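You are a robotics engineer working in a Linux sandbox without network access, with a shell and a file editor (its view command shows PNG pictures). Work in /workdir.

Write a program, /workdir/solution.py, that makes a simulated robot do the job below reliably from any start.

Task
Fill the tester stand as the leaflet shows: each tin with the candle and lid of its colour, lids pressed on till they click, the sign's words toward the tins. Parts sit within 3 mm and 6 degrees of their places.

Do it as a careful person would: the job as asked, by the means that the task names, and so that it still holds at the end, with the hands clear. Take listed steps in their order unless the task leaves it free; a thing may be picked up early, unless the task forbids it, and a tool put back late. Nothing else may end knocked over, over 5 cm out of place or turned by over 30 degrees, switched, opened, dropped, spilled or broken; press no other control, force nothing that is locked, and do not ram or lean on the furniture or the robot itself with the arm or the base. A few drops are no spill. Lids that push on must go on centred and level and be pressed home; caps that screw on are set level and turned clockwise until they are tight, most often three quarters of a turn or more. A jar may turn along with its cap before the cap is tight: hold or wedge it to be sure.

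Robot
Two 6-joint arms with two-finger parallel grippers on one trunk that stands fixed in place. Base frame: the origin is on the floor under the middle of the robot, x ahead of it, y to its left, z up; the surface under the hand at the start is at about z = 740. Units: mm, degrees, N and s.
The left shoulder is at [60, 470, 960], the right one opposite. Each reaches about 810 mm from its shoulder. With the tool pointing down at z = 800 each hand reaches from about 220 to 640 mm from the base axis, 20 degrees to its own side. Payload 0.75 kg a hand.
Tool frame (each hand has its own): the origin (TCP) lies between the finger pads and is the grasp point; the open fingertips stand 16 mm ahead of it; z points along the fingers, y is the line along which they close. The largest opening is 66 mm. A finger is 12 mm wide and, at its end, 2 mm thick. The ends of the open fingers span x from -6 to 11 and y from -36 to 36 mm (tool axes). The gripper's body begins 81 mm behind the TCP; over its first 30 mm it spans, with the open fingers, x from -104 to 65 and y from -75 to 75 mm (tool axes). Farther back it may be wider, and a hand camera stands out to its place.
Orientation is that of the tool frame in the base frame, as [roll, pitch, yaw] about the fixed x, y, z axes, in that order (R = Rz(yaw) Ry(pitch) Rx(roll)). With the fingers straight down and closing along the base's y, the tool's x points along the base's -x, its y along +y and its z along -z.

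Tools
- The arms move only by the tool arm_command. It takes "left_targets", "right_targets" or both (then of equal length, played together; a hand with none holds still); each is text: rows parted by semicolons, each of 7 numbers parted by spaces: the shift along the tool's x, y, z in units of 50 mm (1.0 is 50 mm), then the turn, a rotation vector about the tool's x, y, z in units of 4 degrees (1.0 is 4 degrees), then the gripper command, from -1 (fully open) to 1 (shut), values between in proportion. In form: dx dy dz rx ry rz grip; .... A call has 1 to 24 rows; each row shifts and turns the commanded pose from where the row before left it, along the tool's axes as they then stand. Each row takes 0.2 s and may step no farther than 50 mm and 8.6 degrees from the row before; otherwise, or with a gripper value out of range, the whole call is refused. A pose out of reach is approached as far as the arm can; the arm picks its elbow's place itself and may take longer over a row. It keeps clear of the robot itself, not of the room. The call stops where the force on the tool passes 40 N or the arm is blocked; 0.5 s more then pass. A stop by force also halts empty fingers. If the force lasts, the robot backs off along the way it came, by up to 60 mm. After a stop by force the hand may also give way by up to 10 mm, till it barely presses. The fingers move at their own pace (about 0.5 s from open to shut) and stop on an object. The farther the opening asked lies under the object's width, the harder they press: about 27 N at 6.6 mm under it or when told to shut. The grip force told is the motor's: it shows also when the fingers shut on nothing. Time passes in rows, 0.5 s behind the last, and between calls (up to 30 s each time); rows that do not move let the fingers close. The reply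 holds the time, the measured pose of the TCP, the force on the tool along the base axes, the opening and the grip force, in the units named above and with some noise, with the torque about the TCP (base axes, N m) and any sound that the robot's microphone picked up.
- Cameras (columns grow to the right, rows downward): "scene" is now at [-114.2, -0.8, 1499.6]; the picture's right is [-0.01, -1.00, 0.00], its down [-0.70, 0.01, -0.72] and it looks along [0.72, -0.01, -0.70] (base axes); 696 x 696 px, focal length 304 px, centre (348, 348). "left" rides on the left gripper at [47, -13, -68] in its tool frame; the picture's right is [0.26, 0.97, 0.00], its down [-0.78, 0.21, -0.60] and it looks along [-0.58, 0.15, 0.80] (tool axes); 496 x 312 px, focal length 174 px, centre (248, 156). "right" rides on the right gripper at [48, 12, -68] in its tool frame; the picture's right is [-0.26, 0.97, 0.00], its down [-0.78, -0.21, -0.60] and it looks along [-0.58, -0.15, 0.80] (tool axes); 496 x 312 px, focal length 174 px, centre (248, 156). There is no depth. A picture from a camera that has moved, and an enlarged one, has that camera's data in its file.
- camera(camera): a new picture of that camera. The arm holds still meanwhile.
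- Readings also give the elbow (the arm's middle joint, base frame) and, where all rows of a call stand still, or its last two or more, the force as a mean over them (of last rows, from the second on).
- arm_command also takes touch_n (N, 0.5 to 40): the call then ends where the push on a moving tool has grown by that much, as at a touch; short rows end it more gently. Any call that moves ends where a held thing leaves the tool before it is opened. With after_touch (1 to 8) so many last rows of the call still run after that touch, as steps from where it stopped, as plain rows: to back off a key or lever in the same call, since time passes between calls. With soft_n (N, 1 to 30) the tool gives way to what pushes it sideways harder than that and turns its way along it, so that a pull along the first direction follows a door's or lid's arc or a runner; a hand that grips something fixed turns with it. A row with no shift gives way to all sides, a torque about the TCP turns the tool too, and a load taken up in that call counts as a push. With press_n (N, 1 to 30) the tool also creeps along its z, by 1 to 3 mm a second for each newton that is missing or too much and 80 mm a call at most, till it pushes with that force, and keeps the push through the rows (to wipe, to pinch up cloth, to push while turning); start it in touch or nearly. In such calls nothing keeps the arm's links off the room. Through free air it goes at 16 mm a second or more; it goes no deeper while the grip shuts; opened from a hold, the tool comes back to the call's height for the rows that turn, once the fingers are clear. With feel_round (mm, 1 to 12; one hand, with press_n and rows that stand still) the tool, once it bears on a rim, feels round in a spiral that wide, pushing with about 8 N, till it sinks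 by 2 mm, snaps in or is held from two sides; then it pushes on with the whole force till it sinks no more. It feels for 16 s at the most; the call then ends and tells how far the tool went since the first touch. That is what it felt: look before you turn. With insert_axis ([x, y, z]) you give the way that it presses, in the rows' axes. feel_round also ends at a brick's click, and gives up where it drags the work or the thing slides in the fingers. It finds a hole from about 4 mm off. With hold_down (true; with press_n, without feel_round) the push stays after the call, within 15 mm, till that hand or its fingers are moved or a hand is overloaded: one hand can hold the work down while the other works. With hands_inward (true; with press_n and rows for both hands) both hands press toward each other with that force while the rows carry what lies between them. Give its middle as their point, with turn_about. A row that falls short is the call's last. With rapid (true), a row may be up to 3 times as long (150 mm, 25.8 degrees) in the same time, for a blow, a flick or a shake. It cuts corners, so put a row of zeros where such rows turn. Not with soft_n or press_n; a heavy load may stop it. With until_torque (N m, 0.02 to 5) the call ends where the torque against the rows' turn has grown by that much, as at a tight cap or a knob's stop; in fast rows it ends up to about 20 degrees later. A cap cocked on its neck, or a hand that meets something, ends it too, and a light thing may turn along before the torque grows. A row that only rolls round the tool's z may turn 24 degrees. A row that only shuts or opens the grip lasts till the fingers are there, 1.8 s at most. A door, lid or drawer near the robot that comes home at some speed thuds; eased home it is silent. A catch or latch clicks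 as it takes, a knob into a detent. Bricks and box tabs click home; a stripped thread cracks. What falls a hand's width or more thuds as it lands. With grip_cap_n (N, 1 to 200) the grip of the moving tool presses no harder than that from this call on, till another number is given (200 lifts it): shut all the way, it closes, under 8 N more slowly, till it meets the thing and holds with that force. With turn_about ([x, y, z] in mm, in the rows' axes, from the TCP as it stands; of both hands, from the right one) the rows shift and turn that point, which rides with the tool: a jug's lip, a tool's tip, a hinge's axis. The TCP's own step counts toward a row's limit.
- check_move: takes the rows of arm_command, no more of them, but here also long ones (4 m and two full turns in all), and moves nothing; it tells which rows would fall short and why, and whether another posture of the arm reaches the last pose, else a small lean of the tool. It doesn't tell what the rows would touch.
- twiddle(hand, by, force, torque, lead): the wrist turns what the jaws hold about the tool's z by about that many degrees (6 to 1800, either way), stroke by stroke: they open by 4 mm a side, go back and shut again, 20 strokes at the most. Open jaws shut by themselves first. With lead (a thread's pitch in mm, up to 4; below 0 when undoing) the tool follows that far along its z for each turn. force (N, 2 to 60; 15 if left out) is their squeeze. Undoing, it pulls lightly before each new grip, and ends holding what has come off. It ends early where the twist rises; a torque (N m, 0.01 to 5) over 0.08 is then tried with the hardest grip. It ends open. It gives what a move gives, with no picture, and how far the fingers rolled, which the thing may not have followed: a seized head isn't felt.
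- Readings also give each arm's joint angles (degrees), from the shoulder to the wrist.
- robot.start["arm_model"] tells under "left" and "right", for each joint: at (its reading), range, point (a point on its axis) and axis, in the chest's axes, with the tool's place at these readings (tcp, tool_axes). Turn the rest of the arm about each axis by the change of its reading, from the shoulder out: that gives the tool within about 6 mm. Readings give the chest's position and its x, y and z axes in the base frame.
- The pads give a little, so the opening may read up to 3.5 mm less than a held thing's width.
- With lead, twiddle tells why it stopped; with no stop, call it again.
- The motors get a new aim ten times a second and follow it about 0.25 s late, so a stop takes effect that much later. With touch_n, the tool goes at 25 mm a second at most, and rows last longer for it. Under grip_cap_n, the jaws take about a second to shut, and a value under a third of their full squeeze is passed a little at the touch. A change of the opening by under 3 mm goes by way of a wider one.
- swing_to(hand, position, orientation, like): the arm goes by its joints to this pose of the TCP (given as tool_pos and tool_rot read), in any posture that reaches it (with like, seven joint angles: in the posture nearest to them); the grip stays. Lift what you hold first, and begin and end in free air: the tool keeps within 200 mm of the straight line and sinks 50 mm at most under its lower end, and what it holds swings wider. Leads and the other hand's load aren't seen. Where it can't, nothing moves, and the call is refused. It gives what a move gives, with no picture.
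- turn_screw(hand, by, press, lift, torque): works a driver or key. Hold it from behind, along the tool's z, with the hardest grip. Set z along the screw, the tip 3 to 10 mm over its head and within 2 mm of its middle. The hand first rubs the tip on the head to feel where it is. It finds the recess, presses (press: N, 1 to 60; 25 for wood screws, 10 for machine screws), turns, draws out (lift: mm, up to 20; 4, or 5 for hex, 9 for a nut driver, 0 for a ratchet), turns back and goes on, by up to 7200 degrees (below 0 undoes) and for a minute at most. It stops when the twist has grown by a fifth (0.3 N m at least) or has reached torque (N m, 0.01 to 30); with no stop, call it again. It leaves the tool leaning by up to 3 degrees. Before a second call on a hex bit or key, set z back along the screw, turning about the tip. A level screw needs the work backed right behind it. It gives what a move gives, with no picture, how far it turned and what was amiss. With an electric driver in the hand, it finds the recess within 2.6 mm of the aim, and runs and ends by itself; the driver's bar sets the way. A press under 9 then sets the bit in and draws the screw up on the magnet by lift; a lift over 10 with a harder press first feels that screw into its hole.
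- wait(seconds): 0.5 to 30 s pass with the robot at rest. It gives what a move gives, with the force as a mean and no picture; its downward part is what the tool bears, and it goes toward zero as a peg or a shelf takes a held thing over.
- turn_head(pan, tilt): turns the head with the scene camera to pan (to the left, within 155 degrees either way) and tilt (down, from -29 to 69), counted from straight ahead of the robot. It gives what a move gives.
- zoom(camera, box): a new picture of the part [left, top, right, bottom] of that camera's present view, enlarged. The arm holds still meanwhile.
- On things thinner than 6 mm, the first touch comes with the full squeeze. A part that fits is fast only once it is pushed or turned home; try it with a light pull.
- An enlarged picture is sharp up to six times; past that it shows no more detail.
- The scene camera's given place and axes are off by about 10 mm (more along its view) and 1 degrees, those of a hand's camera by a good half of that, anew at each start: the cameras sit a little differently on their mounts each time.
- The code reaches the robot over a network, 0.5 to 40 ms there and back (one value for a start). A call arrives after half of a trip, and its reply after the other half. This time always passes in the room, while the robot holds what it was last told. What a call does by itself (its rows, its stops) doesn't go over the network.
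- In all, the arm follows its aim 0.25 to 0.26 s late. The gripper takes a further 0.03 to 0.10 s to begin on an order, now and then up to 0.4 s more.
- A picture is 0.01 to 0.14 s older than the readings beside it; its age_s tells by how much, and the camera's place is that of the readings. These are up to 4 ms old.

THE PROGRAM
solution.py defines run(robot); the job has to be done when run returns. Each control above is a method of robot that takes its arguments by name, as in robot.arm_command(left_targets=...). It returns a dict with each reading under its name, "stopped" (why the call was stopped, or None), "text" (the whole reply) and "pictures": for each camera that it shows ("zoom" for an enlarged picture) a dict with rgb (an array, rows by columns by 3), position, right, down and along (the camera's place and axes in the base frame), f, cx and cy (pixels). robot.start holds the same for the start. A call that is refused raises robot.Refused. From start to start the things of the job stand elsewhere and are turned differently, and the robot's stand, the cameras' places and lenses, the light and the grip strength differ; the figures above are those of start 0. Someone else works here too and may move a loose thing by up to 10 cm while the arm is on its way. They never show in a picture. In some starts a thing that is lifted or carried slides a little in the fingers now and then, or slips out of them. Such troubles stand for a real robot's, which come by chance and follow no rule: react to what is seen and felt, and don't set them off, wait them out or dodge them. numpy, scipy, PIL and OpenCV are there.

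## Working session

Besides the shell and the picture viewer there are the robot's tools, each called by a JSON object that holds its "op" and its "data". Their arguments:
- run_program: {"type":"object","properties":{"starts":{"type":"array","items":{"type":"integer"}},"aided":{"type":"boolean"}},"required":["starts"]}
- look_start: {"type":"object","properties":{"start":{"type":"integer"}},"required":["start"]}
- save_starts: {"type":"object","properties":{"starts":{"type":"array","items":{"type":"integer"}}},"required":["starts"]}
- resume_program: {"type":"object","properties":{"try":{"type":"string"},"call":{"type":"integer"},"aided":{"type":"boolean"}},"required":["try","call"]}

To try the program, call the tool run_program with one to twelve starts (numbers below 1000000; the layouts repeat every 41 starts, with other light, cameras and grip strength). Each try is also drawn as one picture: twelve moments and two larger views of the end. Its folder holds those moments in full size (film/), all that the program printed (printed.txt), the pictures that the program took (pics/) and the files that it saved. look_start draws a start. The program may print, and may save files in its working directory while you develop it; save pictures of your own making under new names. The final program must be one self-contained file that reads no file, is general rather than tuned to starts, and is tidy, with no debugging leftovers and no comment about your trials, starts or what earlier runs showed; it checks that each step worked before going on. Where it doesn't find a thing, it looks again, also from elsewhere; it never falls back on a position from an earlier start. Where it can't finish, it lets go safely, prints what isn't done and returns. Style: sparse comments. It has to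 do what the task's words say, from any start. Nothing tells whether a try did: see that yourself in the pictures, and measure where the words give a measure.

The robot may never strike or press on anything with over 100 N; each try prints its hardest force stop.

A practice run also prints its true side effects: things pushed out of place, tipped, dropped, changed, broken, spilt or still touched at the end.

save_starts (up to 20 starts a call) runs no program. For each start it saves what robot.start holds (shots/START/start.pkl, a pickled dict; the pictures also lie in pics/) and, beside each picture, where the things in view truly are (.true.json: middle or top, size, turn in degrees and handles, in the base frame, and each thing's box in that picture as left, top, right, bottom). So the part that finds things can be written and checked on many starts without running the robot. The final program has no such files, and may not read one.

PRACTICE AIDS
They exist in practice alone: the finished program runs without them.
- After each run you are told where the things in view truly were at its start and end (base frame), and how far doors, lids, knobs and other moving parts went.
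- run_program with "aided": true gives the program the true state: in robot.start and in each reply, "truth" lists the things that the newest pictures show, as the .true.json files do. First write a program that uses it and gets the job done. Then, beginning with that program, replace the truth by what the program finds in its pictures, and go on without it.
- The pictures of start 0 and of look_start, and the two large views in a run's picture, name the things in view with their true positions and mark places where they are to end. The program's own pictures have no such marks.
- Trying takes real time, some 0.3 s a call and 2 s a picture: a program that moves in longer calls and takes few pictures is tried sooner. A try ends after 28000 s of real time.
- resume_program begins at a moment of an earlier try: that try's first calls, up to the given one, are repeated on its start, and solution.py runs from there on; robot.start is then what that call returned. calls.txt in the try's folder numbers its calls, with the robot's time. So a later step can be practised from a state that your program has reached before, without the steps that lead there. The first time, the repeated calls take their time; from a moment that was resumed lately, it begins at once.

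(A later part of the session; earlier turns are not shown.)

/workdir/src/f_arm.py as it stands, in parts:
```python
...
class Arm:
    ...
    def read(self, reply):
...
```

```bash
cd /workdir; cat src/h_plan.py src/i_job.py
```

```text
GRIP_DEPTH = {'tin': 14.0, 'candle': 10.0, 'lid': 7.5, 'sign': 17.0}
LEANS = (0, 10, 17, 24, 30, 35, 40, 45, 50, 55, 60, 65, 78, 90, 102, 115, 125, 130, 135, 140, 150, 165)
CANDLE_DROP = 22.0


def grasp_on(part, heading, lean):
    """The tool's pose in the part's frame. The sign is pinched on the side that the hand comes from."""
    x, y, _ = -leaning(heading, lean)[:, 2] * (part.kind == 'sign')
    point = [16 * x, 4 * y * abs(np.cos(np.radians(lean))), part.height - GRIP_DEPTH[part.kind]]
    return pose(point, leaning(heading, lean)) @ pose(-PINCH)


class Planner:
    """Chooses the hand and its poses for taking a part to a place."""

    def __init__(self, kit, hands, part):
        self.kit, self.hands, self.part = kit, hands, part
        self.obstacles = kit.obstacles([part])
        held = [(hand, inv(hand.in_hand), 0) for hand in hands if hand.held]
        headings = range(0, 360, 90 if part.kind == 'sign' else 360)
        self.holds = held + [(hand, grasp_on(part, heading, sense * lean), heading % 180 > 0)
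                             for hand, heading, lean, sense in itertools.product(hands, headings, LEANS, (1, -1))]

    def spins(self, hand, T, grasp):
        """The grasps that are as good as this one, since the part is round."""
        if self.part.kind == 'sign':
            return [grasp]
        x, y, _ = np.cross(EZ, T[:3, 3] - hand.shoulder if upright(T) else T[:3, 2]) @ T[:3, :3]
        square = np.degrees(np.arctan2(y, x) - np.arctan2(grasp[1, 1], grasp[0, 1]))
        return [pose(R=turn((square + a) * EZ)) @ grasp for a in range(0, 360, 12 if upright(T) else 180)]

    def crowding(self, T, grasp, extra):
        X, margin = hand_points(min(width_across(self.part, grasp) + extra, FULL_GAP))
        X = apply(T @ grasp, X)
        room = clearance(np.array([X + 3 * way_up(T), X + 25 * way_up(T)]), margin, self.obstacles)
        return 3 * max(1 - room / 6, 0) ** 2 if room > 0.5 else np.inf

    def awkwardness(self, hand, T, grasp):
        up = way_up(T) @ (T @ grasp)[:3, :3]
        if up[2] > -0.35:
            return np.inf
        lean = angle(up, -EZ)
        strain = max(hand.strain(shifted(T @ grasp, h * way_up(T))) for h in (0, 35))
        return strain + ((lean - 12) / 31) ** 2 + (up[0] > 0) * lean / 40

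    def best_spin(self, hand, T, grasp, extra):
        best = np.inf, grasp
        for cost, g in sorted(((self.awkwardness(hand, T, g), g) for g in self.spins(hand, T, grasp)), key=score_of):
            if cost < best[0] and not hand.meets_trunk(T @ g):
                best = min(best, (cost + self.crowding(T, g, extra), g), key=score_of)
        return best

    def costs(self, T, extra):
        """What each hold costs with the part at T and the fingers that much wider."""
        return np.array([self.best_spin(hand, T, grasp, extra)[0] + penalty for hand, grasp, penalty in self.holds])

    def free_spots(self):
        """Poses at which the part can be set down, and what each costs; both hands reach the first ones best."""
        kit, part, sign = self.kit, self.part, self.part.kind == 'sign'
        X = apply(kit.board.T, lattice([*(40 - BOARD_HALF), 0], [*(BOARD_HALF - 40), 0], 12)[::2])
        room = np.min([t.distance(X + 6 * EZ) for t in self.obstacles[1:]], 0) - (45 if sign else part.radius)
        far = np.max([norm(X - hand.shoulder) for hand in self.hands], 0)
        spots = []
        for k in np.argsort(far - 2 * np.minimum(room, 40)):
            if room[k] > 12 and all(norm(X[k] - p) > 40 for p in spots):
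                spots.append(X[k])
        lying = [(9, part.centred(p + part.lying_rise * EZ, turn(yaw * EZ) @ turn(tip * EX)))
                 for p in spots[:4] for yaw in range(0, 360, 30) for tip in (90, -90)[:1 + sign]]
        if sign:
            return [(5, kit.holder.T @ pose(R=turn(a * EZ))) for a in (0, 180) if kit.holder] + lying
        return [(3, pose(p)) for p in spots[:4]] + lying

    def way_down(self):
        """Returns the grasp and the spot for setting the held part down."""
        hand, held, _ = self.holds[0]
        for _, spot in self.free_spots():
            cost, grasp = self.best_spin(hand, spot, held, 6)
            if cost < np.inf:
                return grasp, spot
        raise Setback(f'there is nowhere to set the {self.part.name} down')

    def first_leg(self):
        """Returns the hand, the grasp as it is at either end, and a spot to set the part down at
        if it can't go straight to its place; or None if there is no way."""
        part = self.part
        goal = self.kit.place_of(part)[0] @ pose((part.kind == 'candle') * CANDLE_DROP * EZ)
        taking = np.where(range(len(self.holds)), np.inf, 0) if part.state == HELD else self.costs(part.T, 20)
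        onward, stops = self.costs(goal, 6), np.full(len(self.holds), -1)
        spots, there = self.free_spots(), {}
        for k, (extra, spot) in 2 * list(enumerate(spots)):
            if extra + 1 + taking.min() < (taking + onward).min():
                if k not in there:
                    there[k] = self.costs(spot, 20)
                via = there[k] + extra + (there[k] + onward).min()
                onward, stops = np.minimum(via, onward), np.where(via < onward, k, stops)
        best = (taking + onward).argmin()
        self.total = (taking + onward)[best]  #DBG
        if (taking + onward)[best] == np.inf:
            return None
        hand, grasp, _ = self.holds[best]
        spot = spots[stops[best]][1] if stops[best] >= 0 else None
        take = self.best_spin(hand, part.T, grasp, 20)[1]
        return hand, take, self.best_spin(hand, goal if spot is None else spot, grasp, 6)[1], spot
def upward(T, point=(0, 0, 0)):
    """A pose at a point of T whose z axis is the way in and out."""
    return pose(apply(T, point), align(EZ, way_up(T)))


class Job:
    def __init__(self, kit, hands):
        self.kit, self.hands, self.busy = kit, hands, None
        self.troubles = Setback, kit.robot.Refused
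        for hand in hands:
            hand.kit = kit

    def use(self, hand):
        """Only one hand is over the board at a time."""
        if self.busy not in (hand, None):
            self.busy.opening = FULL_GAP
            self.busy.travel(self.busy.home)
        self.busy = hand
        if hand and not hand.calibrated:
            hand.calibrate()

    def visit(self, p, distance):
        """Points the hand that reaches it best at a point, and returns it; or None if neither can."""
        hand = min(self.hands, key=lambda h: h.facing(p, distance)[0] + (h is not self.busy))
        if hand.facing(p, distance)[0] == np.inf:
            return None
        self.use(hand)
        hand.opening = FULL_GAP
        hand.travel(hand.facing(p, distance)[1])
        return hand

    def survey(self):
        self.kit.survey([block for hand in self.hands for block in hand.screens()])

    def check_place(self, part):
        if hand := self.visit(apply(self.kit.place_of(part)[0], part.height * EZ), 45):
            self.finish(hand, part)

    def scout(self, part):
        """Looks for a part with the hands out of the way, then with their cameras:
        at its place, where its colour shows, and all over the board."""
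        kit = self.kit
        note('SCOUT', part.name)  #DBG
        if self.busy:
            self.use(None)
            self.survey()
        if part.state == LOST:
            self.check_place(part)
        lookouts = [(p, 70) for p in kit.traces_of(part, kit.scene, kit.screens)]
        lookouts += [(p, 140) for p in apply(kit.board.T, [(x, y, 0) for x in (-300, -100, 100, 300) for y in (-110, 110)])]
        for p, distance in lookouts:
            if part.state == LOST and (hand := self.visit(p, distance)):
                kit.find_tumbled(part, hand.look()[0], finger_blocks(hand.tool, hand.gap))

    def sight(self, hand, part):
        """Finds a loose part from close by. Returns how far it is from where it was thought to be."""
        kit, before = self.kit, part.T
        view, _ = hand.look(part)
        if not hand.inspect(view, part, [(part.T, kit.play(part, 3)), *resting_poses(part, kit.board)]):
            kit.doubt(part)
            raise Setback(f'the {part.name} is no longer where it was')
        if part.tumbled and part.kind in MARKED_FACES:
            match_face(view, part, finger_blocks(hand.tool, hand.gap) + kit.obstacles([kit.board, part]))
        if part is kit.sign and kit.holder and norm(part.p - kit.holder.p) < 12 and angle(part.axis, EZ) < 3:
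            kit.holder.T = part.T
        return norm(offset(part.T, before))

    def pick(self, hand, part, grasp):
        """Returns False where the part lies otherwise than the grasp was planned for."""
        note('PICK', part.name, hand.side, round(angle(grasp[:3, 2], -EZ)))  #DBG
        pinch, width = apply(grasp, PINCH), width_across(part, grasp)
        depth = apply(inv(upward(part.T, pinch)) @ part.T, part.points)[:, 2].max()
        hand.opening = min(width + 22, FULL_GAP)
        hand.travel(shifted(part.T @ grasp, (depth + 35) * way_up(part.T)))
        if self.sight(hand, part) > 10:
            return False
        hand.line(shifted(part.T @ grasp, (depth + 12) * way_up(part.T)), 6)
        if self.sight(hand, part) > 5:
            return False
        aim = upward(part.T, pinch)
        if not (hand.line_up(aim, PINCH, depth + 5, 2, 7) and hand.line_up(aim, PINCH, 0.3, 1.5, 7)):
            if norm(hand.miss(aim, PINCH)) > 4:
                raise Setback(f'the fingers do not get round the {part.name}')
        if part.kind == 'sign' and not upright(part.T):
            hand.lower(aim, PINCH, -1.5, 2)
        if self.sight(hand, part) > 5:
            raise Setback(f'the {part.name} has moved under the fingers')
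        hand.held, hand.held_width, hand.in_hand = part, width, inv(hand.tool) @ part.T
        hand.in_hand[1, 3] -= apply(hand.in_hand, pinch)[1]
        self.kit.mark(part, HELD)
        hand.grip(0)
        note('  gripped', hand.gap, apply(hand.in_hand, pinch) - PINCH)  #DBG
        if not (hand.grips() and width - 5 < hand.gap < width + 2):
            self.let_go(hand, LOST, part.T)
            raise Setback(f'the fingers did not close on the {part.name}')
        hand.line(shifted(hand.tool, 28 * aim[:3, 2]), 6)
        hand.look()
        return True

    def let_go(self, hand, state, T):
        hand.grip(max(hand.gap, hand.held_width - 1) + 8)
        self.kit.mark(hand.held, state, T)
        hand.held = None

    def put(self, hand, part, grasp, spot):
        """Sets the held part into its place, or down at a spot."""
        kit, final = self.kit, spot is None
        note('PUT', part.name, final)  #DBG
        entry = kit.place_of(part)[1] if final else HOLDER_DEPTH * (part.kind == 'sign' and upright(spot))

        def place():
            return kit.place_of(part)[0] if final else spot

        def tool_at(height):
            T = place()
            R = T[:3, :3] @ grasp[:3, :3] @ hand.in_hand[:3, :3]
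            R = T if part.kind == 'sign' else align(R[:, 2], T[:3, 2]) @ R
            return pose(T[:3, 3] + height * way_up(T), R) @ inv(hand.in_hand)

        def look():
            fit = hand.look(kit.stand if final else None)[1]
            if final and not fit.found(kit.stand):
                raise Setback('the stand is no longer where it was')

        hand.travel(tool_at(entry + 28))
        look()
        for attempt in range(4):
            hand.line(tool_at(entry + 12), 5)
            look()
            aim, foot = upward(place()), hand.in_hand[:3, 3]
            askew = norm(offset(hand.tool, tool_at(0))[3:])
            note('  askew', offset(hand.tool, tool_at(0))[3:])  #DBG
            if not entry or askew < 2 + attempt and hand.line_up(aim, foot, entry + 3, 0.8 + 0.2 * attempt):
                if self.insert(hand, part, aim, entry):
                    break
            hand.line(shifted(hand.tool, (entry + 28 - hand.miss(aim, foot)[1]) * aim[:3, 2]), 5)
        else:
            raise Setback(f'the {part.name} does not go in')
        self.let_go(hand, SEATED if final else LOOSE, place())
        part.clicked = part.kind == 'lid' and 'snap' in hand.sounds
        hand.line(shifted(hand.tool, (GRIP_DEPTH[part.kind] + 25) * aim[:3, 2]), 6)
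        if final:
            self.finish(hand, part)

    def insert(self, hand, part, aim, entry):
        """Lowers the part till it bears, a candle till the fingers are at the tin's rim.
        Tells whether it has gone in."""
        foot, hand.sounds = hand.in_hand[:3, 3], ''
        if entry and part.kind == 'candle':
            fingers = apply(inv(hand.in_hand), hand_points(hand.gap)[0])
            free = fingers[norm(fingers[:, :2]) < 40, 2].min(initial=part.height)
            return hand.lower(aim, foot, entry + 1 - free, 3.5) < entry - np.clip(free - 4, 2, 5)
        height = hand.lower(aim, foot, -4, 3.5)
        if not entry:
            return True
        push = 12 if part.kind == 'lid' else 7
        if 2 < height < entry - 2.5:
            height = hand.lower(aim, foot, -4, push)
        if height > 4.5 and 'snap' not in hand.sounds:
            hand.feel_in(-aim[:3, 2])
            height = hand.miss(aim, foot)[1]
            note('  felt', hand.rt, height)  #DBG
        if height < 4.5 and part.kind == 'lid':
            hand.lower(aim, foot, -4, push)
        note('  lowered', round(height, 1), hand.sounds)  #DBG
        return height < 4.5 or 'snap' in hand.sounds

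    def finish(self, hand, part):
        """Looks whether the part sits in its place, and presses it home if need be."""
        kit = self.kit
        for presses in range(3):
            kit.mark(part, SEATED, kit.place_of(part)[0])
            if part is kit.sign:
                hand.leave_plane(part.T)
            view, _ = hand.look(kit.stand)
            place = part.T
            guesses = [(place, spread([1.5, 1.5, 0.2], 0.1)), (place, spread(3, [4, 4, 1]))]
            found = hand.inspect(view, part, guesses[:2 - part.clicked])
            height = kit.above_seat(part)
            note('  CHECK', part.name, found, kit.misfit)  #DBG
            if not found or height == np.inf:
                break
            home = height < (6 if part.kind == 'candle' else 2)
            if home and (part.clicked or presses == 2 or part.kind != 'lid'):
                aside = apply(inv(place), part.p) * [1, 1, 0]
                part.T = place @ pose(unit(aside) * min(norm(aside), 0.6))
                return
            if presses < 2:
                self.press(hand, part)
        kit.mark(part, LOOSE if found else LOST)

    def press(self, hand, part):
        """Pushes on the middle of a part with the shut fingers."""
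        note('PRESS', part.name)  #DBG
        aim = upward(part.T, part.height * EZ)
        corners = finger_section(0, 0, 1)[::2]
        tip = corners[(apply(hand.tool, corners) @ aim[:3, 2]).argmin()]
        hand.opening, hand.sounds = 1, ''
        hand.line(shifted(hand.tool, apply(aim, 16 * EZ) - apply(hand.tool, tip)), 5)
        hand.line_up(aim, tip, 6, 1.5)
        hand.lower(aim, tip, -5 - self.kit.above_seat(part), 16 if part.kind == 'lid' else 5)
        hand.line(shifted(hand.tool, 30 * aim[:3, 2]), 6)
        hand.grip(FULL_GAP)
        part.clicked |= part.kind == 'lid' and 'snap' in hand.sounds

    def back_off(self):
        """Clears the scene camera's view after a setback."""
        hand = self.busy
        if hand.held and not hand.grips():
            self.kit.mark(hand.held, LOST)
            hand.held = None
        if hand.tool[2, 3] < 900:
            hand.line(shifted(hand.tool, 35 * EZ), 6)
        if hand.held:
            hand.travel(hand.facing(apply(self.kit.board.T, [-np.sign(hand.shoulder[1]) * 250, -30, 0]), 130)[1])
        else:
            self.use(None)

    def attempt(self, step, *args):
        """Runs a step and tells whether it went well; if not, backs off."""
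        try:
            step(*args)
            return True
        except self.troubles as trouble:
            print(f'Setback: {trouble}')
            note('SETBACK', trouble)  #DBG
        for _ in range(3 if self.busy else 0):
            with contextlib.suppress(*self.troubles):
                self.back_off()
                break
        return False

    def advance(self, part):
        kit = self.kit
        self.survey()
        if part.state == LOST:
            self.scout(part)
        if part.state == LOOSE and kit.above_seat(part) < np.inf:
            self.check_place(part)
        if part.state == LOST:
            raise Setback(f'the {part.name} is not in sight')
        if part.state != SEATED and kit.ready_for(part):
            leg = Planner(kit, self.hands, part).first_leg()
            if not leg:
                if part.state == LOOSE:
                    kit.doubt(part)
                raise Setback(f'no hand can take the {part.name} to its place')
            hand, take, put, spot = leg
            reliable = hand.calibrated
            self.use(hand)
            if part.state == HELD or reliable and self.pick(hand, part, take):
                self.put(hand, part, put, spot)

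    def set_down(self, part):
        self.put(self.busy, part, *Planner(self.kit, self.hands, part).way_down())

    def work_on(self, part):
        """Goes on till the part is in its place or too much has gone wrong, and leaves the hand empty."""
        patience = 16
        while patience > 0 and part.state != SEATED and self.kit.ready_for(part):
            patience -= 1 if self.attempt(self.advance, part) else 3
        for _ in range(3):
            if part.state == HELD:
                self.attempt(self.set_down, part)
        if part.state == HELD:
            self.attempt(self.let_go, self.busy, LOST, part.T)

    def fill(self):
        kit = self.kit
        for _ in range(3):
            for part in kit.parts:
                self.work_on(part)
            self.attempt(self.use, None)
            self.attempt(self.survey)
            if kit.having(SEATED) == kit.parts:
                return
            if _CALLS[0] > 700: return  #DBG


def find_kit(robot):
    pan, tilt = robot.start['head pan, tilt']
    for k, (aside, down) in enumerate(((0, 0), (0, 10), (20, 5), (-20, 5), (0, -10))):
        with contextlib.suppress(Setback, robot.Refused):
            if k:
                robot.turn_head(pan=pan + aside, tilt=tilt + down)
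            return Kit(robot)
    raise Setback('the kit board and the stand are not in sight')


def run(robot):
    robot = Counted(robot)  #DBG
    hands = [Hand(robot, side) for side in ('left', 'right')]
    try:
        for hand in hands:
            hand.swing(hand.home)
        kit = find_kit(robot)
    except (Setback, robot.Refused) as trouble:
        print(f'Nothing is done: {trouble}')
        return
    kit.parts = [p for p in kit.parts if p.kind in globals().get('ONLY', [p.kind])]  #DBG
    Job(kit, hands).fill()
    if missing := kit.having(LOST, LOOSE, HELD):
        print('Not in place:', ', '.join(part.name for part in missing))
    trace_picture(kit.zoom(kit.stand.p, 150), [], 'end')  #DBG
```

```bash
cd /workdir; cat src/d_scene.py src/e_kit.py src/y_debug.py; cat dev/build.py
```

```text
# The face's normal and distance from the middle, the radius of its marks and their least contrast.
MARKED_FACES = {'sign': (-EY, 2, 20, 0.45), 'candle': (EZ, 12, 5, 0.08), 'lid': (-EZ, 6, 25, 0.14)}


def plan_view(view, mask, z, step):
    """A grid on the plane at height z, and the mask's values there."""
    x, y = np.meshgrid(np.arange(150, 1000, step), np.arange(-750, 750, step), indexing='ij')
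    X = np.dstack([x, y, np.full(x.shape, z)])
    u = view.project(X)
    plan = sample(mask.astype(np.float32), u)
    plan[~view.contains(u)] = 0
    return X, plan


def correlate(image, kernel):
    return cv2.filter2D(image, -1, kernel.astype(np.float32), borderType=cv2.BORDER_CONSTANT)


def edge_field(image):
    """Edge directions as the cosine and sine of twice their angle, fading where there is no edge."""
    gx, gy = np.gradient(np.atleast_3d(image).astype(np.float32), axis=(0, 1))
    strength = (gx * gx + gy * gy).sum(2) + 100
    return [cv2.GaussianBlur(f.sum(2) / strength, (0, 0), 0.8) for f in (gx * gx - gy * gy, 2 * gx * gy)]


def blobs(mask, least):
    count, labels, stats, _ = cv2.connectedComponentsWithStats(mask.astype(np.uint8))
    return [np.argwhere(labels == k)[:, ::-1] for k in range(1, count) if stats[k, cv2.CC_STAT_AREA] >= least]


def guess_board(view, step=8):
    X, plan = plan_view(view, view.masks[GREY] * (view.value > 80), BOARD_Z, step)
    grid = step * np.dstack(np.mgrid[-45:46, -45:46])
    found = []
    for yaw in range(-120, -59, 2):
        R = turn(yaw * EZ)
        outside = (np.abs(grid @ R[:2, :2]) - BOARD_HALF).max(-1)
        inner, outer = outside < 0, (outside > step) & (outside < 3 * step)
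        score = correlate(plan, inner / inner.sum() - outer / outer.sum())
        found.append((score.max(), pose(X.reshape(-1, 3)[score.argmax()], R)))
    return Board(best_first(found)[0][1])


def find_board(view):
    """Finds the board and corrects the view's pose by it."""
    board, given = guess_board(view), view.T
    refine(view, [board], [], {board: spread([20, 20, 0.01], [0.01, 0.01, 3])}, (12, 8))
    fit = refine(view, [board], [], {view: spread([8, 8, 16], 1.0, view.T)}, (12, 8, 4, 2, 2))
    if not fit.found(board, 0.4):
        raise Setback('the kit board is not in sight')
    back = nudged(view.T, offset(given, view.T) * [1, 1, 0, 0, 0, 1]) @ inv(view.T)
    board.T, view.T = back @ board.T, back @ view.T
    return board


def stand_guesses(view, board, step=3):
    X, plan = plan_view(view, view.image, BOARD_Z + STAND_TOP - 1, step)
    field = edge_field(plan)
    near = (np.abs(apply(inv(board.T), X)[..., :2]) < BOARD_HALF + 60).all(-1)
    grid = step * np.dstack(np.mgrid[-42:43, -42:43])
    found = []
    for yaw in range(0, 360, 4):
        R = turn(yaw * EZ)
        local = grid @ R[:2, :2]
        depth = np.min([(STAND_HALF - np.abs(local)).min(-1), (np.abs(local - [0, SLOT_Y]) - SLOT_HALF).max(-1)]
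                       + [norm(local - p) - POCKET_RADIUS for p in POCKETS.values()], 0)
        score = near * sum(map(correlate, field, edge_field(30 * np.clip(depth / step, -1, 1))))
        found.append((score.max(), pose(X.reshape(-1, 3)[score.argmax()] - (STAND_TOP - 1) * EZ, R)))
    return [T for _, T in best_first(found)[:5]]


def find_stand(view, board, stand, load=(), blockers=()):
    """Sets the pose of the stand, which may already carry some parts."""
    things, before = [stand, *load], stand.T
    blockers = [*blockers, *things]
    guesses = stand_guesses(view, board)
    if load:
        guesses += rough_poses(view, things, things, stand, spread([50, 50, 0.1], [0.1, 0.1, 20]), 4000)
    results = []
    for stand.T in guesses:
        for reaches in ((8, 6, 4, 3), (5, 3, 2)):
            fit = refine(view, things, blockers, {stand: spread([6, 6, 0.5], [1, 1, 3])}, reaches)
        results.append((fit.total() / (sum(fit.sought.values()) + 20), stand.T))
    share, stand.T = best_first(results)[0]
    note('find_stand', [round(r[0], 2) for r in results])  #DBG
    if share < 0.45:
        stand.T = before
        raise Setback('the stand is not in sight')
    if not may_tip(board, stand):
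        stand.T = pose([*stand.p[:2], BOARD_Z], align(stand.axis, EZ) @ stand.T[:3, :3])


def find_leaflet(view, board):
    """The leaflet as a wall behind the board, if there is one."""
    X, pale = plan_view(view, (view.sat < 0.29) & (view.value > 150), TABLE_Z, 3)
    Y = apply(inv(board.T), X)
    pale = (pale > 0.5) & (Y[..., 1] > BOARD_HALF[1] + 5) & (Y[..., 1] < BOARD_HALF[1] + 280) & (abs(Y[..., 0]) < 420)
    patch = max(blobs(pale, 1500), key=len, default=None)
    if patch is None:
        return None
    hull = cv2.approxPolyDP(cv2.convexHull(X[patch[:, 1], patch[:, 0], :2].astype(np.float32)), 8, True)[:, 0]
    sides = [(a, b) for a, b in zip(hull, np.roll(hull, 1, 0)) if abs(a[1] - b[1]) > 200]
    if not sides:
        return None
    a, b = min(sides, key=lambda s: s[0][0] + s[1][0])
    yaw, half = -np.degrees(np.arctan((a[0] - b[0]) / (a[1] - b[1]))), norm(a - b) / 2
    solid = box_solid([0, -half, 0], [200, half, 270])
    solid[3, :3] = turn(12 * EY) @ -EX
    return Block(pose([*(a + b) / 2, TABLE_Z], turn(yaw * EZ)), solid)


def past_edge(board, p):
    """How far a point lies outside the board, and which way that is."""
    local = apply(inv(board.T), p)[:2]
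    beyond = np.abs(local) - BOARD_HALF
    way = np.sign(local) * (unit(beyond) if beyond.min() > 0 else beyond == beyond.max())
    return norm(beyond) if beyond.min() > 0 else beyond.max(), board.T[:3, :2] @ way


def may_tip(board, stand):
    return max(past_edge(board, p)[0] for p in apply(stand.T, list(itertools.product(*zip(*stand.corners))))) > 38


def resting_poses(part, board):
    """How the part may lie with its middle about where it is now, as poses with their covariances."""
    middle, on_side = part.middle, abs(part.axis[2]) < 0.5
    out, way = past_edge(board, middle)
    rise = part.lying_rise if on_side else part.height / 2 + HOLDER_FLOOR * (part.kind == 'sign')
    R = align(part.axis, part.axis * ([1, 1, 0] if on_side else EZ)) @ part.T[:3, :3]
    if part.kind == 'sign' and on_side:
        R = align(R[:, 1], R[:, 1] * EZ) @ R
    spin = 15 if on_side or part.kind == 'sign' else 0.1
    poses = [(part.centred([*middle[:2], z + rise], R), spread([4, 4, 0.005], [0.005, 0.005, spin]))
             for z, fits in ((BOARD_Z, out < 5), (TABLE_Z, out > part.radius - 6)) if fits]
    if -8 < out < part.radius + 4:
        tilt = np.arcsin((BOARD_Z - TABLE_Z) / min(part.radius + out - 0.2 * rise, 2 * part.radius))
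        z = TABLE_Z + part.radius * np.sin(tilt) + rise * np.cos(tilt)
        tipped = turn(np.degrees(tilt) * np.cross(EZ, way)) @ R
        poses.append((part.centred([*middle[:2], z], tipped), spread([4, 4, 0.7], [3, 3, spin])))
    return poses


def window(view, part, margin):
    """Pixels round the part, and points behind it on their rays."""
    distance = norm(part.middle - view.T[:3, 3])
    n = int((np.hypot(part.radius, part.height / 2) + margin) * view.f / distance * 1.15)
    u = np.dstack(np.mgrid[-n:n + 1, -n:n + 1][::-1]) + np.round(view.project(part.middle))
    return u, view.T[:3, 3] + view.rays(u).reshape(-1, 3) * (distance + 100)


def paint_mask(view, part):
    """Where the view has the part's colour; the sign's words count as black."""
    kernel = np.ones((int(3.3 * view.f / (view.T[2, 3] - TABLE_Z)) * 2 + 1,) * 2)
    if part.kind == 'sign':
        return cv2.morphologyEx(view.masks[DARK], cv2.MORPH_CLOSE, kernel, iterations=2)
    pure = cv2.medianBlur(view.pure[part.material].astype(np.uint8), 3)
    return view.masks[part.material] * cv2.dilate(pure, kernel, iterations=2)


def likeness(view, part, mask, blockers):
    """The overlap, from 0 to 1, of the mask with what the part would show there."""
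    u, X = window(view, part, 8)
    eye = view.T[:3, 3]
    near = part.hides(eye, X, 6.0)
    X, seen = X[near], sample(mask, u).ravel()[near] > 0.5
    drawn = part.painted(eye, X)
    shows = drawn | ~part.hides(eye, X)
    for b in blockers:
        shows &= ~b.hides(eye, X - (100 + part.radius) * unit(X - eye))
    return (drawn & seen & shows).sum() / max(((drawn | seen) & shows).sum(), 0.25 * drawn.sum(), 1)


def stray_paint(view, part, board, others):
    """The part's colour where nothing known accounts for it: as a mask, and as patches of a likely size."""
    eye, mask = view.T[:3, 3], paint_mask(view, part)
    pixels = np.argwhere(mask > 0)[:, ::-1]
    X = view.on_plane(pixels, TABLE_Z)
    known = (view.rays(pixels)[:, 2] > 0) | (np.abs(apply(inv(board.T), X)[:, :2]) > BOARD_HALF + 260).any(1)
    for t in others:
        if t.material in (part.material, ANY):
            known |= t.hides(eye, X, 1.0)
        elif t.kind == 'block':
            known |= t.hides(eye, X - 45 * unit(X - eye))
    mask[pixels[known, 1], pixels[known, 0]] = 0
    areas = [(len(patch) * (norm(view.on_plane(patch.mean(0), BOARD_Z + 20) - eye) / view.f) ** 2, patch)
             for patch in blobs(mask, 15)]
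    return mask, [patch for area, patch in best_first(areas) if 120 < area < 12000]


def standing_poses(view, part, board, others):
    """Poses at which the view may show the part standing free, with a merit from 0 to 1 for each."""
    eye, found = view.T[:3, 3], []
    mask, patches = stray_paint(view, part, board, others)
    for patch in patches:
        middle = view.on_plane(patch.mean(0), BOARD_Z + part.height / 2)
        part.T = part.centred(middle, board.T)
        u, X = window(view, part, 6)
        drawn = part.painted(eye, X)
        kernel = (0.9 * drawn + 0.7 * part.hides(eye, X) - 0.6 * part.hides(eye, X, 4.0)) / max(drawn.sum(), 1)
        lo, hi = np.maximum(patch.min(0) - len(u), 0), patch.max(0) + len(u)
        score = correlate(mask[lo[1]:hi[1], lo[0]:hi[0]], kernel.reshape(u.shape[:2]))
        peaks = np.argwhere((score > 0.15) & (score == cv2.dilate(score, np.ones((len(u) // 2,) * 2))))
        guesses = [(score[y, x], lo + [x, y]) for y, x in peaks if norm(patch - lo - [x, y]).min() < len(u) / 3]
        for _, pixel in best_first(guesses)[:2]:
            part.T = part.centred(view.on_plane(pixel, middle[2] - 3), board.T)
            for part.T, cov in resting_poses(part, board):
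                part.T = rest = shifted(part.T, view.on_plane(pixel, part.middle[2]) - part.middle)
                for reaches in ((5, 4), (3, 2)):
                    fit = refine(view, [part], others + [holder_under(part)] * (part.kind == 'sign'), {part: cov}, reaches)
                free = all(t.distance(apply(part.T, part.points + 5 * EZ)).min() > -4 for t in others if t.kind == 'stand')
                if free and fit.found(part, 0.3, 8):
                    rests = np.exp(-(angle(part.axis, rest[:3, 2]) / 15) ** 2)
                    found.append((rests * fit.share[part] * likeness(view, part, mask, others), part.T))
    return found


class Silhouette:
    """Rates poses near the part's present one by how well it would cover its stray paint in a view."""

    def __init__(self, view, part, board, others):
        self.view, self.part, self.eye = view, part, view.T[:3, 3]
        u, X = window(view, part, 45)
        hidden = np.mean([np.any([b.hides(self.eye, X - back * unit(X - self.eye)) for b in others], 0) for back in (85, 125)], 0)
        against = (1 - sample(paint_mask(view, part), u)) * (1 - hidden.reshape(u.shape[:2]))
        gain = (sample(stray_paint(view, part, board, others)[0], u) - against) * view.contains(u) / len(u) ** 2
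        self.corner, self.gain = u[0, 0], gain.astype(np.float32)

    def enclosed(self, u):
        return np.vdot(self.gain, cv2.fillConvexPoly(np.zeros_like(self.gain), cv2.convexHull(u), 1))

    def rate(self, T):
        X = apply(T, self.part.points)
        u = (self.view.project(X) - self.corner).round().astype(np.int32)
        open_to_view = self.part.kind == 'tin' and (self.eye - X[-1]) @ T[:3, 2] > 0
        return self.enclosed(u) - (self.enclosed(u[len(u) // 2:]) if open_to_view else 0)


def tumbled_poses(part, silhouettes):
    """Poses of any attitude near the part's present one that suit the silhouettes."""
    random = np.random.default_rng(0)

    def rated(middle, R):
        T = part.centred(middle, R)
        return sum(s.rate(T) for s in silhouettes), middle, R

    starts = [rated(random.normal(part.middle, 14), R) for R in Rotation.from_quat(random.normal(size=(1500, 4))).as_matrix()]
    poses = []
    for best in best_first(starts)[:10]:
        for size in np.geomspace(5, 0.6, 400):
            best = best_first([best, rated(random.normal(best[1], size), turn(random.normal(0, 3 * size, 3)) @ best[2])])[0]
        poses.append(part.centred(*best[1:]))
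    return poses


def match_face(view, part, blockers):
    """Turns the part over if need be. Its outline is the same either way, but the sign's words,
    a candle's wick and a lid's hollow show on one face only."""
    normal, depth, radius, contrast = MARKED_FACES[part.kind]
    eye, centre = view.T[:3, 3], pose(part.middle, part.T)
    facing = np.sign(apply(inv(centre), eye) @ normal) * normal
    disc = np.vstack([radius * share ** 0.5 * RING for share in np.linspace(0, 1, 20)]) @ align(EZ, abs(normal)).T
    X = apply(centre, disc + depth * facing)
    shows = view.contains(view.project(X)) & ~np.any([b.hides(eye, X, 1.5) for b in blockers], 0)
    if shows.mean() < 0.6 or angle(eye - X[0], centre[:3, :3] @ facing) > 72:
        return
    detail = sample(cv2.morphologyEx(np.log(view.image.sum(2) + 60), cv2.MORPH_GRADIENT, None), view.project(X[shows]))
    marked = np.percentile(detail, 90) > contrast
    R = turn(180 * (EZ if normal[1] else EX) * (marked != (facing @ normal > 0)))
    if normal[1] and marked and np.cov(detail, disc[shows, 2])[0, 1] < 0:
        R = R @ turn(180 * EY)
    note('FLIP' if R.trace() < 2 else '  face', part.name, round(np.percentile(detail, 90), 2), round(np.cov(detail, disc[shows, 2])[0, 1], 2))  #DBG
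    part.T = part.centred(part.middle, centre[:3, :3] @ R)
class Kit:
    """What is known of the things on the table, and the scene camera that watches them."""

    def __init__(self, robot):
        self.robot, self.misses, self.screens = robot, [], []
        self.wide = View(robot.camera(camera='scene')['pictures']['scene'])
        self.scene = view = self.zoom(guess_board(self.wide).p, 600)
        self.board, self.stand, self.holder = find_board(view), Stand(pose()), None
        self.leaflet = find_leaflet(view, self.board)
        find_stand(view, self.board, self.stand)
        self.rounds = {(k, c): Round(k, c, pose()) for k in SIZES for c in COLOURS}
        self.sign = Sign(pose())
        self.parts = [*self.rounds.values(), self.sign]
        for part in self.parts:
            part.state = LOST
        self.find_standing()
        things = self.landmarks()
        for reaches in ((4, 3), (3, 2, 2)):
            free = {t: self.play(t, 3.0) for t in things[1:]}
            refine(view, things, self.obstacles(), {view: spread([6, 6, 8], 0.6, view.T), **free}, reaches)
        self.wide.T = view.T

    def zoom(self, point, half):
        u = self.wide.project(point)
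        n = int(min(half * self.wide.f / norm(point - self.wide.T[:3, 3]), self.wide.size.min() / 2))
        left, top = np.clip(u - n, 0, self.wide.size - 2 * n).astype(int).tolist()
        view = View(self.robot.zoom(camera='scene', box=[left, top, left + 2 * n, top + 2 * n])['pictures']['zoom'])
        view.T = self.wide.T
        return view

    def having(self, *states):
        return [part for part in self.parts if part.state in states]

    def mark(self, part, state, T=None):
        T = part.T if T is None else T
        for load in self.load_of(part) if state == LOST else []:
            self.mark(load, LOST)
        part.tumbled |= (part.state, state) == (HELD, LOST)
        part.state, part.carrier = state, self.base_of(part) if state == SEATED else None
        part.T = T

    def doubt(self, part):
        """Only a look from close by can find the part there again."""
        self.mark(part, LOST)
        self.misses.append((part, part.middle))

    def load_of(self, thing):
        return [part for part in self.having(SEATED) if part.carrier.moves_with(thing)]

    def landmarks(self):
        resting = [self.board, self.stand] + self.having(LOOSE)
        return resting + [part for thing in resting for part in self.load_of(thing)]

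    def obstacles(self, but=()):
        return [t for t in self.landmarks() + [self.leaflet, self.holder] if t and not any(map(t.moves_with, but))]

    def play(self, thing, shift):
        """How far a resting thing may be from its known pose."""
        spin = 0.1 if isinstance(thing, Round) and upright(thing.T) else shift * (1.0 if thing is self.sign else 0.4)
        if 0.5 < angle(thing.axis, EZ) % 90 < 89.5 or (thing is self.stand and may_tip(self.board, thing)):
            return spread([shift, shift, 0.8], [2.5, 2.5, spin])
        return spread([shift, shift, 0.005], [0.005, 0.005, spin])

    def base_of(self, part):
        return self.stand if part.kind in ('tin', 'sign') else self.rounds['tin', part.colour]

    def place_of(self, part):
        """Where the part belongs, and how far above that it enters its base."""
        if part.kind == 'sign':
            return self.stand.T @ pose([0, SLOT_Y, SLOT_FLOOR]), STAND_TOP - SLOT_FLOOR
        if part.kind == 'tin':
            return self.stand.T @ pose([*POCKETS[part.colour], POCKET_FLOOR]), STAND_TOP - POCKET_FLOOR
        tin, z = self.base_of(part), SEAT_IN_TIN[part.kind]
        return tin.T @ pose(z * EZ), tin.height - z

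    def above_seat(self, part):
        """How far the part still has to go down; infinitely far unless it has entered its place squarely."""
        place, entry = self.place_of(part)
        T = inv(place) @ part.T
        askew = norm(turn_vector(T)) if part is self.sign else angle(T[:3, 2], EZ)
        self.misfit = np.round([norm(T[:2, 3]), T[2, 3], askew], 1)  #DBG
        slack = 2.5 if part.kind == 'candle' else 1
        return T[2, 3] if T[2, 3] < entry - 4 * slack and norm(T[:2, 3]) < 3.5 * slack and askew < 6 * slack else np.inf

    def ready_for(self, part):
        base = self.base_of(part)
        before = self.rounds['candle', part.colour] if part.kind == 'lid' else base
        return base is self.stand or before.state == SEATED

    def survey(self, screens):
        """Checks that things are still where they were, and finds those that are not."""
        view = self.zoom(self.board.p, 600)
        self.scene, self.screens = view, screens
        things, blockers = self.landmarks(), self.obstacles() + screens
        before = {t: t.T for t in things if not t.carrier}
        fit = refine(view, things, blockers, {t: self.play(t, 1.5) for t in before}, (3, 2, 2))
        note('survey', *[f'{t.name}:{fit.share[t]:.2f}/{fit.sought[t]}' + (f'({norm(t.p - before[t][:3, 3]):.1f})' if t in before else '') for t in things])  #DBG
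        trace_picture(view, [fit], 's')  #DBG
        for thing, T in before.items():
            if thing is not self.board and norm(thing.p - T[:3, 3]) < 2.5:
                thing.T = T
        if fit.sought.get(self.stand, 0) > 30 and fit.share[self.stand] < 0.5:
            find_stand(view, self.board, self.stand, self.load_of(self.stand), screens)
        for part in things[2:]:
            if fit.sought.get(part, 0) > 12 and not (part.kind == 'candle' and part.carrier):
                least = min(0.25 if part.carrier else 0.45, 0.7 * part.likeness - 0.05)
                part.likeness = likeness(view, part, paint_mask(view, part), [t for t in blockers[1:] if t is not part])
                if part.likeness < least:
                    note('gone', part.name, part.likeness)  #DBG
                    self.mark(part, LOST)
        note('   like', *[f'{t.likeness:.2f}' for t in things[2:]])  #DBG
        self.find_standing()

    def find_standing(self):
        """Looks in the scene camera's picture for lost parts that stand on the board or the table."""
        for least in (0.55, 0.38):
            others = self.obstacles([self.board, self.holder if self.sign.state == LOST else None]) + self.screens
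            found = [(merit, part, T) for part in self.having(LOST)
                     for merit, T in standing_poses(self.scene, part, self.board, others) if merit > least]
            for merit, part, T in best_first(found):
                taken = [p.middle for p in self.having(LOOSE) if p.colour == part.colour]
                taken += [where for p, where in self.misses if p is part]
                if part.state == LOST and all(norm(apply(T, part.height / 2 * EZ) - p) > 25 for p in taken):
                    self.mark(part, LOOSE, T)
                    part.likeness = merit
                    part.merit = merit  #DBG
                    note('found', part.name, round(merit, 2), part.middle.round(), round(angle(part.axis, EZ)))  #DBG
                    if part is self.sign:
                        match_face(self.scene, part, others)
                        self.holder = holder_under(part)

    def traces_of(self, part, view, screens):
        """Points near which the view shows something of the part's colour."""
        _, patches = stray_paint(view, part, self.board, self.obstacles() + self.stand.markings() + screens)
        return [view.on_plane(patch.mean(0), BOARD_Z + 25) for patch in patches[:4]]

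    def find_tumbled(self, part, view, fingers):
        """Looks for a lost part in any attitude, in a hand camera's picture and the scene camera's together."""
        others, found = self.obstacles([self.board]), [(0, part.T)]
        views = {view: others + fingers, self.scene: others + self.screens}
        masks = {v: paint_mask(v, part) for v in views}
        for p in self.traces_of(part, view, fingers):
            if norm(p - view.T[:3, 3]) > 320:
                continue
            part.T = part.centred(p, np.eye(3))
            for part.T in tumbled_poses(part, [Silhouette(v, part, self.board, views[v]) for v in views]):
                for k, (part.T, cov) in enumerate([(part.T, spread(1.5, 6)), *resting_poses(part, self.board)]):
                    merit = refine(view, [part], views[view], {part: cov}, (6, 4, 2)).merit(part)
                    near, far = (likeness(v, part, masks[v], views[v]) for v in views)
                    found.append((merit * near * (0.6 + 0.4 * far) * (1.1 if k else 1), part.T))
        merit, T = best_first(found)[0]
        note('TUMBLED', part.name, round(merit, 2), apply(T, part.height / 2 * EZ).round(), round(angle(T[:3, 2], EZ)))  #DBG
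        keep_kit(self, part, view, fingers, T)  #DBG
        if merit > 0.4:
            self.mark(part, LOOSE, T)
            part.tumbled, part.likeness = True, 0
            if part.kind in MARKED_FACES:
                match_face(view, part, views[view])
import pickle, time, os, sys
np.set_printoptions(suppress=True, precision=2, linewidth=220)
_OUT = []
_print = print
_CALLS = [0]
_T0 = time.time()


def note(*a):
    if not _OUT:
        _OUT.append(open('out.txt', 'w'))
    _print(f'[{_CALLS[0]}]', *a, file=_OUT[0], flush=True)


class Counted:
    def __init__(self, robot):
        self.robot, self.start, self.Refused = robot, robot.start, robot.Refused

    def __getattr__(self, name):
        def call(**k):
            _CALLS[0] += 1
            return getattr(self.robot, name)(**k)
        return call


def trace_call(arm, rows):
    r = arm.reply
    extra = {k: v for k, v in r.items() if v and not k.startswith(('left', 'right', 'chest', 'head', 'clock', 'text', 'pictures', 'truth'))}
    if extra:
        note('  !!', extra)


def trace_follow(arm, T, way):
    note('     mv', arm.side[0], apply(arm.tool, PINCH).round(1), 'err', offset(arm.tool, T).round(1), 'F', arm.force.round(), 'gap', arm.gap,
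         ''.join('-+.'[w] for w in way), 'lag', (arm.command - arm.joints), 'q', arm.joints.round())


def trace_picture(view, fits, tag, **data):
    k = 2 if view.size[0] < 600 else 1
    im = cv2.resize(view.rgb, None, fx=k, fy=k, interpolation=cv2.INTER_CUBIC)
    for fit in fits:
        if hasattr(fit, 'E'):
            for u, g in zip((fit.E.u + .5) * k - .5, fit.good):
                cv2.circle(im, (int(round(u[0])), int(round(u[1]))), 1, (0, 255, 255) if g else (255, 0, 0), -1)
    cv2.imwrite(f'v{_CALLS[0]:04d}_{tag}.jpg', im[..., ::-1], [cv2.IMWRITE_JPEG_QUALITY, 88])


def keep(tag, *data):
    with open(tag + '.pkl', 'ab') as f:
        pickle.dump((_CALLS[0], *data), f)


def keep_kit(kit, part, view, fingers, T):
    V = lambda v: (v.rgb, v.T, v.f, v.centre)
    B = lambda b: b and (b.T, b.solid)
    keep('kit', part.name, V(view), V(kit.scene), list(map(B, fingers)), list(map(B, kit.screens)), B(kit.leaflet), B(kit.holder),
         kit.board.T, kit.stand.T, [(p.state, p.T) for p in [*kit.rounds.values(), kit.sign]])
    part.T = T
    trace_picture(view, [refine(view, [part], fingers, {part: spread(0.001, 0.001)}, (2,))], 't')
import glob,sys
def text(debug):
    out=[]
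    for f in sorted(glob.glob('/workdir/src/*.py')):
        if 'debug' in f and not debug: continue
        L=[l for l in open(f).read().rstrip('\n').split('\n') if debug or '#DBG' not in l]
        out.append('\n'.join(L))
    return '\n\n\n'.join(out)+'\n'
if __name__=='__main__':
    t=text('final' not in sys.argv)
    for a in sys.argv[1:]:
        if a.endswith('.py'): t+='\n\n'+open(a).read()
    open('/workdir/solution.py','w').write(t); compile(t,'s','exec'); print(len(t.split('\n')),'lines')
```

```bash
cd /workdir; ls; ls tries 2>/dev/null | tail -5; cat dev/lib.py; d=$(ls -d */*036*52* 2>/dev/null); echo $d; ls $d; ls $d/pics | head -30; grep -n "mount" $d/out.txt
```

```text
dev
pics
runs
shots
solution.py
src
src_028
src_036
start0
from util import *
import build
open('/workdir/dev/_all.py','w').write(build.text(True))
from _all import *
def overlay(view,fit,k=2,im=None):
    if im is None: im=cv2.resize(view.rgb,None,fx=k,fy=k,interpolation=cv2.INTER_CUBIC)
    if hasattr(fit,'E'):
      for u,g in zip((fit.E.u+.5)*k-.5,fit.good): cv2.circle(im,(int(round(u[0])),int(round(u[1]))),1,(0,255,255) if g else (255,0,0),-1)
    return im
def true_world(s):
    T=truth(s); out=[]
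    b=T['grey kit board']; out.append(Board(pose([*b['centre'][:2],749],turn([0,0,b['yaw']]))))
    b=T['tester stand']; out.append(Stand(pose([*b['centre'][:2],749],turn([0,0,b['yaw']]))))
    b=T['scent sign']; out.append(Sign(pose([*b['centre'][:2],751],turn([0,0,b['yaw']]))))
    for c in COLOURS:
        for k in SIZES:
            b=T[c+' '+k]
            if not b['tilt']: out.append(Round(k,c,pose([*b['centre'][:2],b['foot_top_z'][0]])))
    return out
def mkview(rgb,T,f,c):
    return View(dict(rgb=rgb,position=T[:3,3],right=T[:3,0],down=T[:3,1],along=T[:3,2],f=f,cx=c[0]+.5,cy=c[1]+.5))
def picture(path):
    j=json.load(open(path[:-4]+'.json')); j['rgb']=cv2.imread(path)[...,::-1].copy(); return j
runs/036_start52
calls.txt
drive.pkl
film
film.png
held.pkl
inspect.pkl
out.txt
pics
printed.txt
solution.py
v0005_s.jpg
v0007_l.jpg
v0009_l.jpg
v0011_l.jpg
v0012_s.jpg
v0015_r.jpg
v0017_r.jpg
v0019_r.jpg
v0020_s.jpg
v0024_l.jpg
v0025_s.jpg
v0030_r.jpg
v0031_s.jpg
v0036_l.jpg
v0037_s.jpg
v0042_r.jpg
v0043_s.jpg
v0048_l.jpg
v0049_s.jpg
v0054_r.jpg
v0055_s.jpg
v0060_l.jpg
v0061_s.jpg
v0066_r.jpg
v0067_s.jpg
v0072_l.jpg
v0074_l.jpg
v0079_l.jpg
v0082_l.jpg
v0085_l.jpg
v0087_l.jpg
v0090_s.jpg
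v0092_l.jpg
v0094_l.jpg
v0107_l.jpg
v0108_s.jpg
v0110_l.jpg
v0112_l.jpg
v0118_l.jpg
v0121_l.jpg
v0124_l.jpg
v0126_l.jpg
v0140_l.jpg
v0141_s.jpg
v0143_l.jpg
v0145_l.jpg
v0150_l.jpg
v0153_l.jpg
v0155_l.jpg
v0157_l.jpg
v0168_l.jpg
v0169_s.jpg
v0171_l.jpg
v0173_l.jpg
v0178_l.jpg
v0181_l.jpg
v0184_l.jpg
v0186_l.jpg
v0194_l.jpg
v0195_s.jpg
v0197_l.jpg
v0199_l.jpg
v0204_l.jpg
v0207_l.jpg
v0209_l.jpg
v0211_l.jpg
v0219_l.jpg
v0220_s.jpg
v0225_r.jpg
v0227_r.jpg
v0231_r.jpg
v0234_r.jpg
v0236_r.jpg
v0238_r.jpg
v0248_r.jpg
v0249_s.jpg
v0251_r.jpg
v0253_r.jpg
v0257_r.jpg
v0260_r.jpg
v0262_r.jpg
v0264_r.jpg
v0274_r.jpg
v0275_s.jpg
v0277_r.jpg
v0279_r.jpg
v0284_r.jpg
v0287_r.jpg
v0289_r.jpg
v0291_r.jpg
v0302_r.jpg
v0303_s.jpg
v0305_r.jpg
v0307_r.jpg
v0311_r.jpg
v0314_r.jpg
v0316_r.jpg
v0318_r.jpg
v0329_r.jpg
v0330_s.jpg
v0333_r.jpg
v0335_r.jpg
v0341_r.jpg
v0344_r.jpg
v0347_r.jpg
v0349_r.jpg
v0366_r.jpg
v0368_s.jpg
v0369_end.jpg
000_left.json
000_left.png
000_right.json
000_right.png
000_scene.json
000_scene.png
003_scene.json
003_scene.png
004_zoom.json
004_zoom.png
005_zoom.json
005_zoom.png
008_left.json
008_left.png
010_left.json
010_left.png
013_left.json
013_left.png
014_zoom.json
014_zoom.png
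018_right.json
018_right.png
020_right.json
020_right.png
023_right.json
023_right.png
024_zoom.json
024_zoom.png
030_left.json
030_left.png
18:[7] mount [ 1.61  1.18 -2.85 -0.53  0.19  1.45] {<<run_path>.Fingers object at 0x7f111e1ff230>: np.float64(0.9312977099236641)}
21:[9] mount [ 3.45 -3.38 -9.64 -0.78  0.22  0.23] {<<run_path>.Fingers object at 0x7f111d991a90>: np.float64(0.984)}
24:[11] mount [ 1.71  1.35 -2.92 -0.53  0.14  1.56] {<<run_path>.Fingers object at 0x7f111d991bd0>: np.float64(0.9389312977099237)}
30:[15] mount [-8.55  2.29  6.88  0.48 -0.21 -0.27] {<<run_path>.Fingers object at 0x7f111d6449d0>: np.float64(1.0)}
33:[17] mount [-8.61  2.21  6.8   0.45 -0.1  -0.32] {<<run_path>.Fingers object at 0x7f111d644640>: np.float64(1.0)}
36:[19] mount [-8.56  2.08  6.83  0.39 -0.13 -0.37] {<<run_path>.Fingers object at 0x7f111d90c5f0>: np.float64(0.9225352112676056)}
```

```bash
cd /workdir/dev; cat > t30.py <<'E'
from lib import *
import glob
d='/workdir/runs/'+sys.argv[1]; side=sys.argv[2]
fs=sorted(glob.glob(d+f'/pics/*_{side}.png'))[:4]
print(open(fs[0][:-4]+'.json').read()[:900])
s=int(sys.argv[1].split('start')[1])
E
python3 t30.py 036_start52 left; ls ../shots | head -50; cat util.py; head -20 ../runs/036_start52/out.txt | cut -c1-220
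```

```text
{"position": [235.2, 55.1, 1124.3], "right": [-0.2562, 0.9666, 0.0114], "down": [0.78, 0.1998, 0.593], "along": [0.5709, 0.1607, -0.8052], "f": 173.6, "cx": 248.0, "cy": 156.0, "age_s": 0.117}
0
1
10
100
101
102
103
104
105
106
107
108
109
11
110
12
13
14
15
16
17
18
19
2
20
21
22
23
24
25
26
27
28
29
3
30
4
41
42
43
44
45
46
47
48
49
5
50
51
52
import numpy as np, cv2, pickle, glob, json
np.set_printoptions(suppress=True,precision=2,linewidth=200)
def montage(ims,cols,path='/workdir/dev/m.png',size=None):
    if size is None: size=(max(i.shape[1] for i in ims),max(i.shape[0] for i in ims))
    w,h=size; rows=-(-len(ims)//cols); M=np.zeros((rows*h,cols*w,3),np.uint8)
    for k,im in enumerate(ims):
        if im.ndim==2: im=np.dstack([im]*3)
        s=min(w/im.shape[1],h/im.shape[0]); im=cv2.resize(np.ascontiguousarray(im).astype(np.uint8),(int(im.shape[1]*s),int(im.shape[0]*s)),interpolation=cv2.INTER_AREA if s<1 else cv2.INTER_CUBIC)
        M[k//cols*h:k//cols*h+im.shape[0],k%cols*w:k%cols*w+im.shape[1]]=im
    cv2.imwrite(path,M[...,::-1])
import os
if os.path.exists('/workdir/dev/m.png'): os.remove('/workdir/dev/m.png')
def truth(s):
    T={}
    for c in ('scene','left','right'):
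        for x in json.load(open(f'/workdir/shots/{s%41}/pics/000_{c}.true.json'))['things']: T[x['name'].replace(' tester','')]=x
    return T
def kept(d,tag):
    out=[]
    for p in sorted(glob.glob(f'/workdir/runs/{d}/{tag}.pkl')):
        with open(p,'rb') as f:
            while True:
                try: out.append(pickle.load(f))
                except EOFError: break
    return out
[1]      mv l [296.5 599.  977.5] err [0. 0. 0. 0. 0. 0.] F [4. 2. 0.] gap 66.2 ...... lag [ 0.23 -1.65  0.05  0.03 -0.23  0.19] q [ 28. -13.  28.  -0.  78.  28.]
[2]      mv r [ 296.9 -598.8  977.6] err [0. 0. 0. 0. 0. 0.] F [ 4. -2.  2.] gap 66.0 ...... lag [-0.35 -1.6   0.03  0.04 -0.11 -0.3 ] q [-28. -13.  27.  -0.  78. -28.]
[4] find_stand [0.92, 0.92, 0.92, 0.92, 0.65]
[4] found green lid 0.97 [ 616. -120.  755.] 0
[4] found purple lid 0.96 [ 616. -214.  755.] 0
[4] found pink lid 0.94 [ 493. -475.  746.] 0
[4] found green candle 0.94 [326.  71. 752.] 0
[4] found sign 0.92 [ 449. -232.  786.] 0
[4]   face sign 0.94 1.31
[4] found pink candle 0.9 [448. 269. 757.] 12
[4] found green tin 0.87 [619. 264. 763.] 15
[4] found purple candle 0.85 [512. 138. 761.] 0
[4] found purple tin 0.79 [323. 246. 758.] 0
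[4] found pink tin 0.71 [585.   9. 767.] 0
[5] survey board:1.00/249(0.1) stand:0.98/223(0.1) pink tin:0.86/50(0.2) purple tin:0.86/59(0.2) green tin:0.95/48(0.2) pink candle:0.96/46(0.1) purple candle:0.98/44(0.1) green candle:1.00/50(0.1) pink lid:1.00/35(0.2) 
[5]    like 0.83 0.93 0.93 0.94 0.93 0.93 0.97 0.96 0.97 0.92
[6]      mv l [264.1 220.1 927. ] err [-1.4  1.2  1.6 -0.3 -0.3  0.5] F [-3.  4. -0.] gap 66.2 -+--+- lag [-0.09  0.4  -1.26 -0.1   0.37  0.21] q [-51.   2.  21.  -0.  72.  -0.]
[7] mount [ 1.61  1.18 -2.85 -0.53  0.19  1.45] {<<run_path>.Fingers object at 0x7f111e1ff230>: np.float64(0.9312977099236641)}
[7]   look l [-23.3   6.9   9.6   1.4   0.5   4. ] 383 0.93
[8]      mv l [311.3 160.5 886.6] err [ 0.7 -0.9  1.9  0.  -0.3 -0.4] F [-3.  4. -0.] gap 66.2 -+-+-- lag [-0.04 -0.01 -0.62  0.05 -0.46 -0.29] q [-50.  15.  13.   4.  56. -32.]
```

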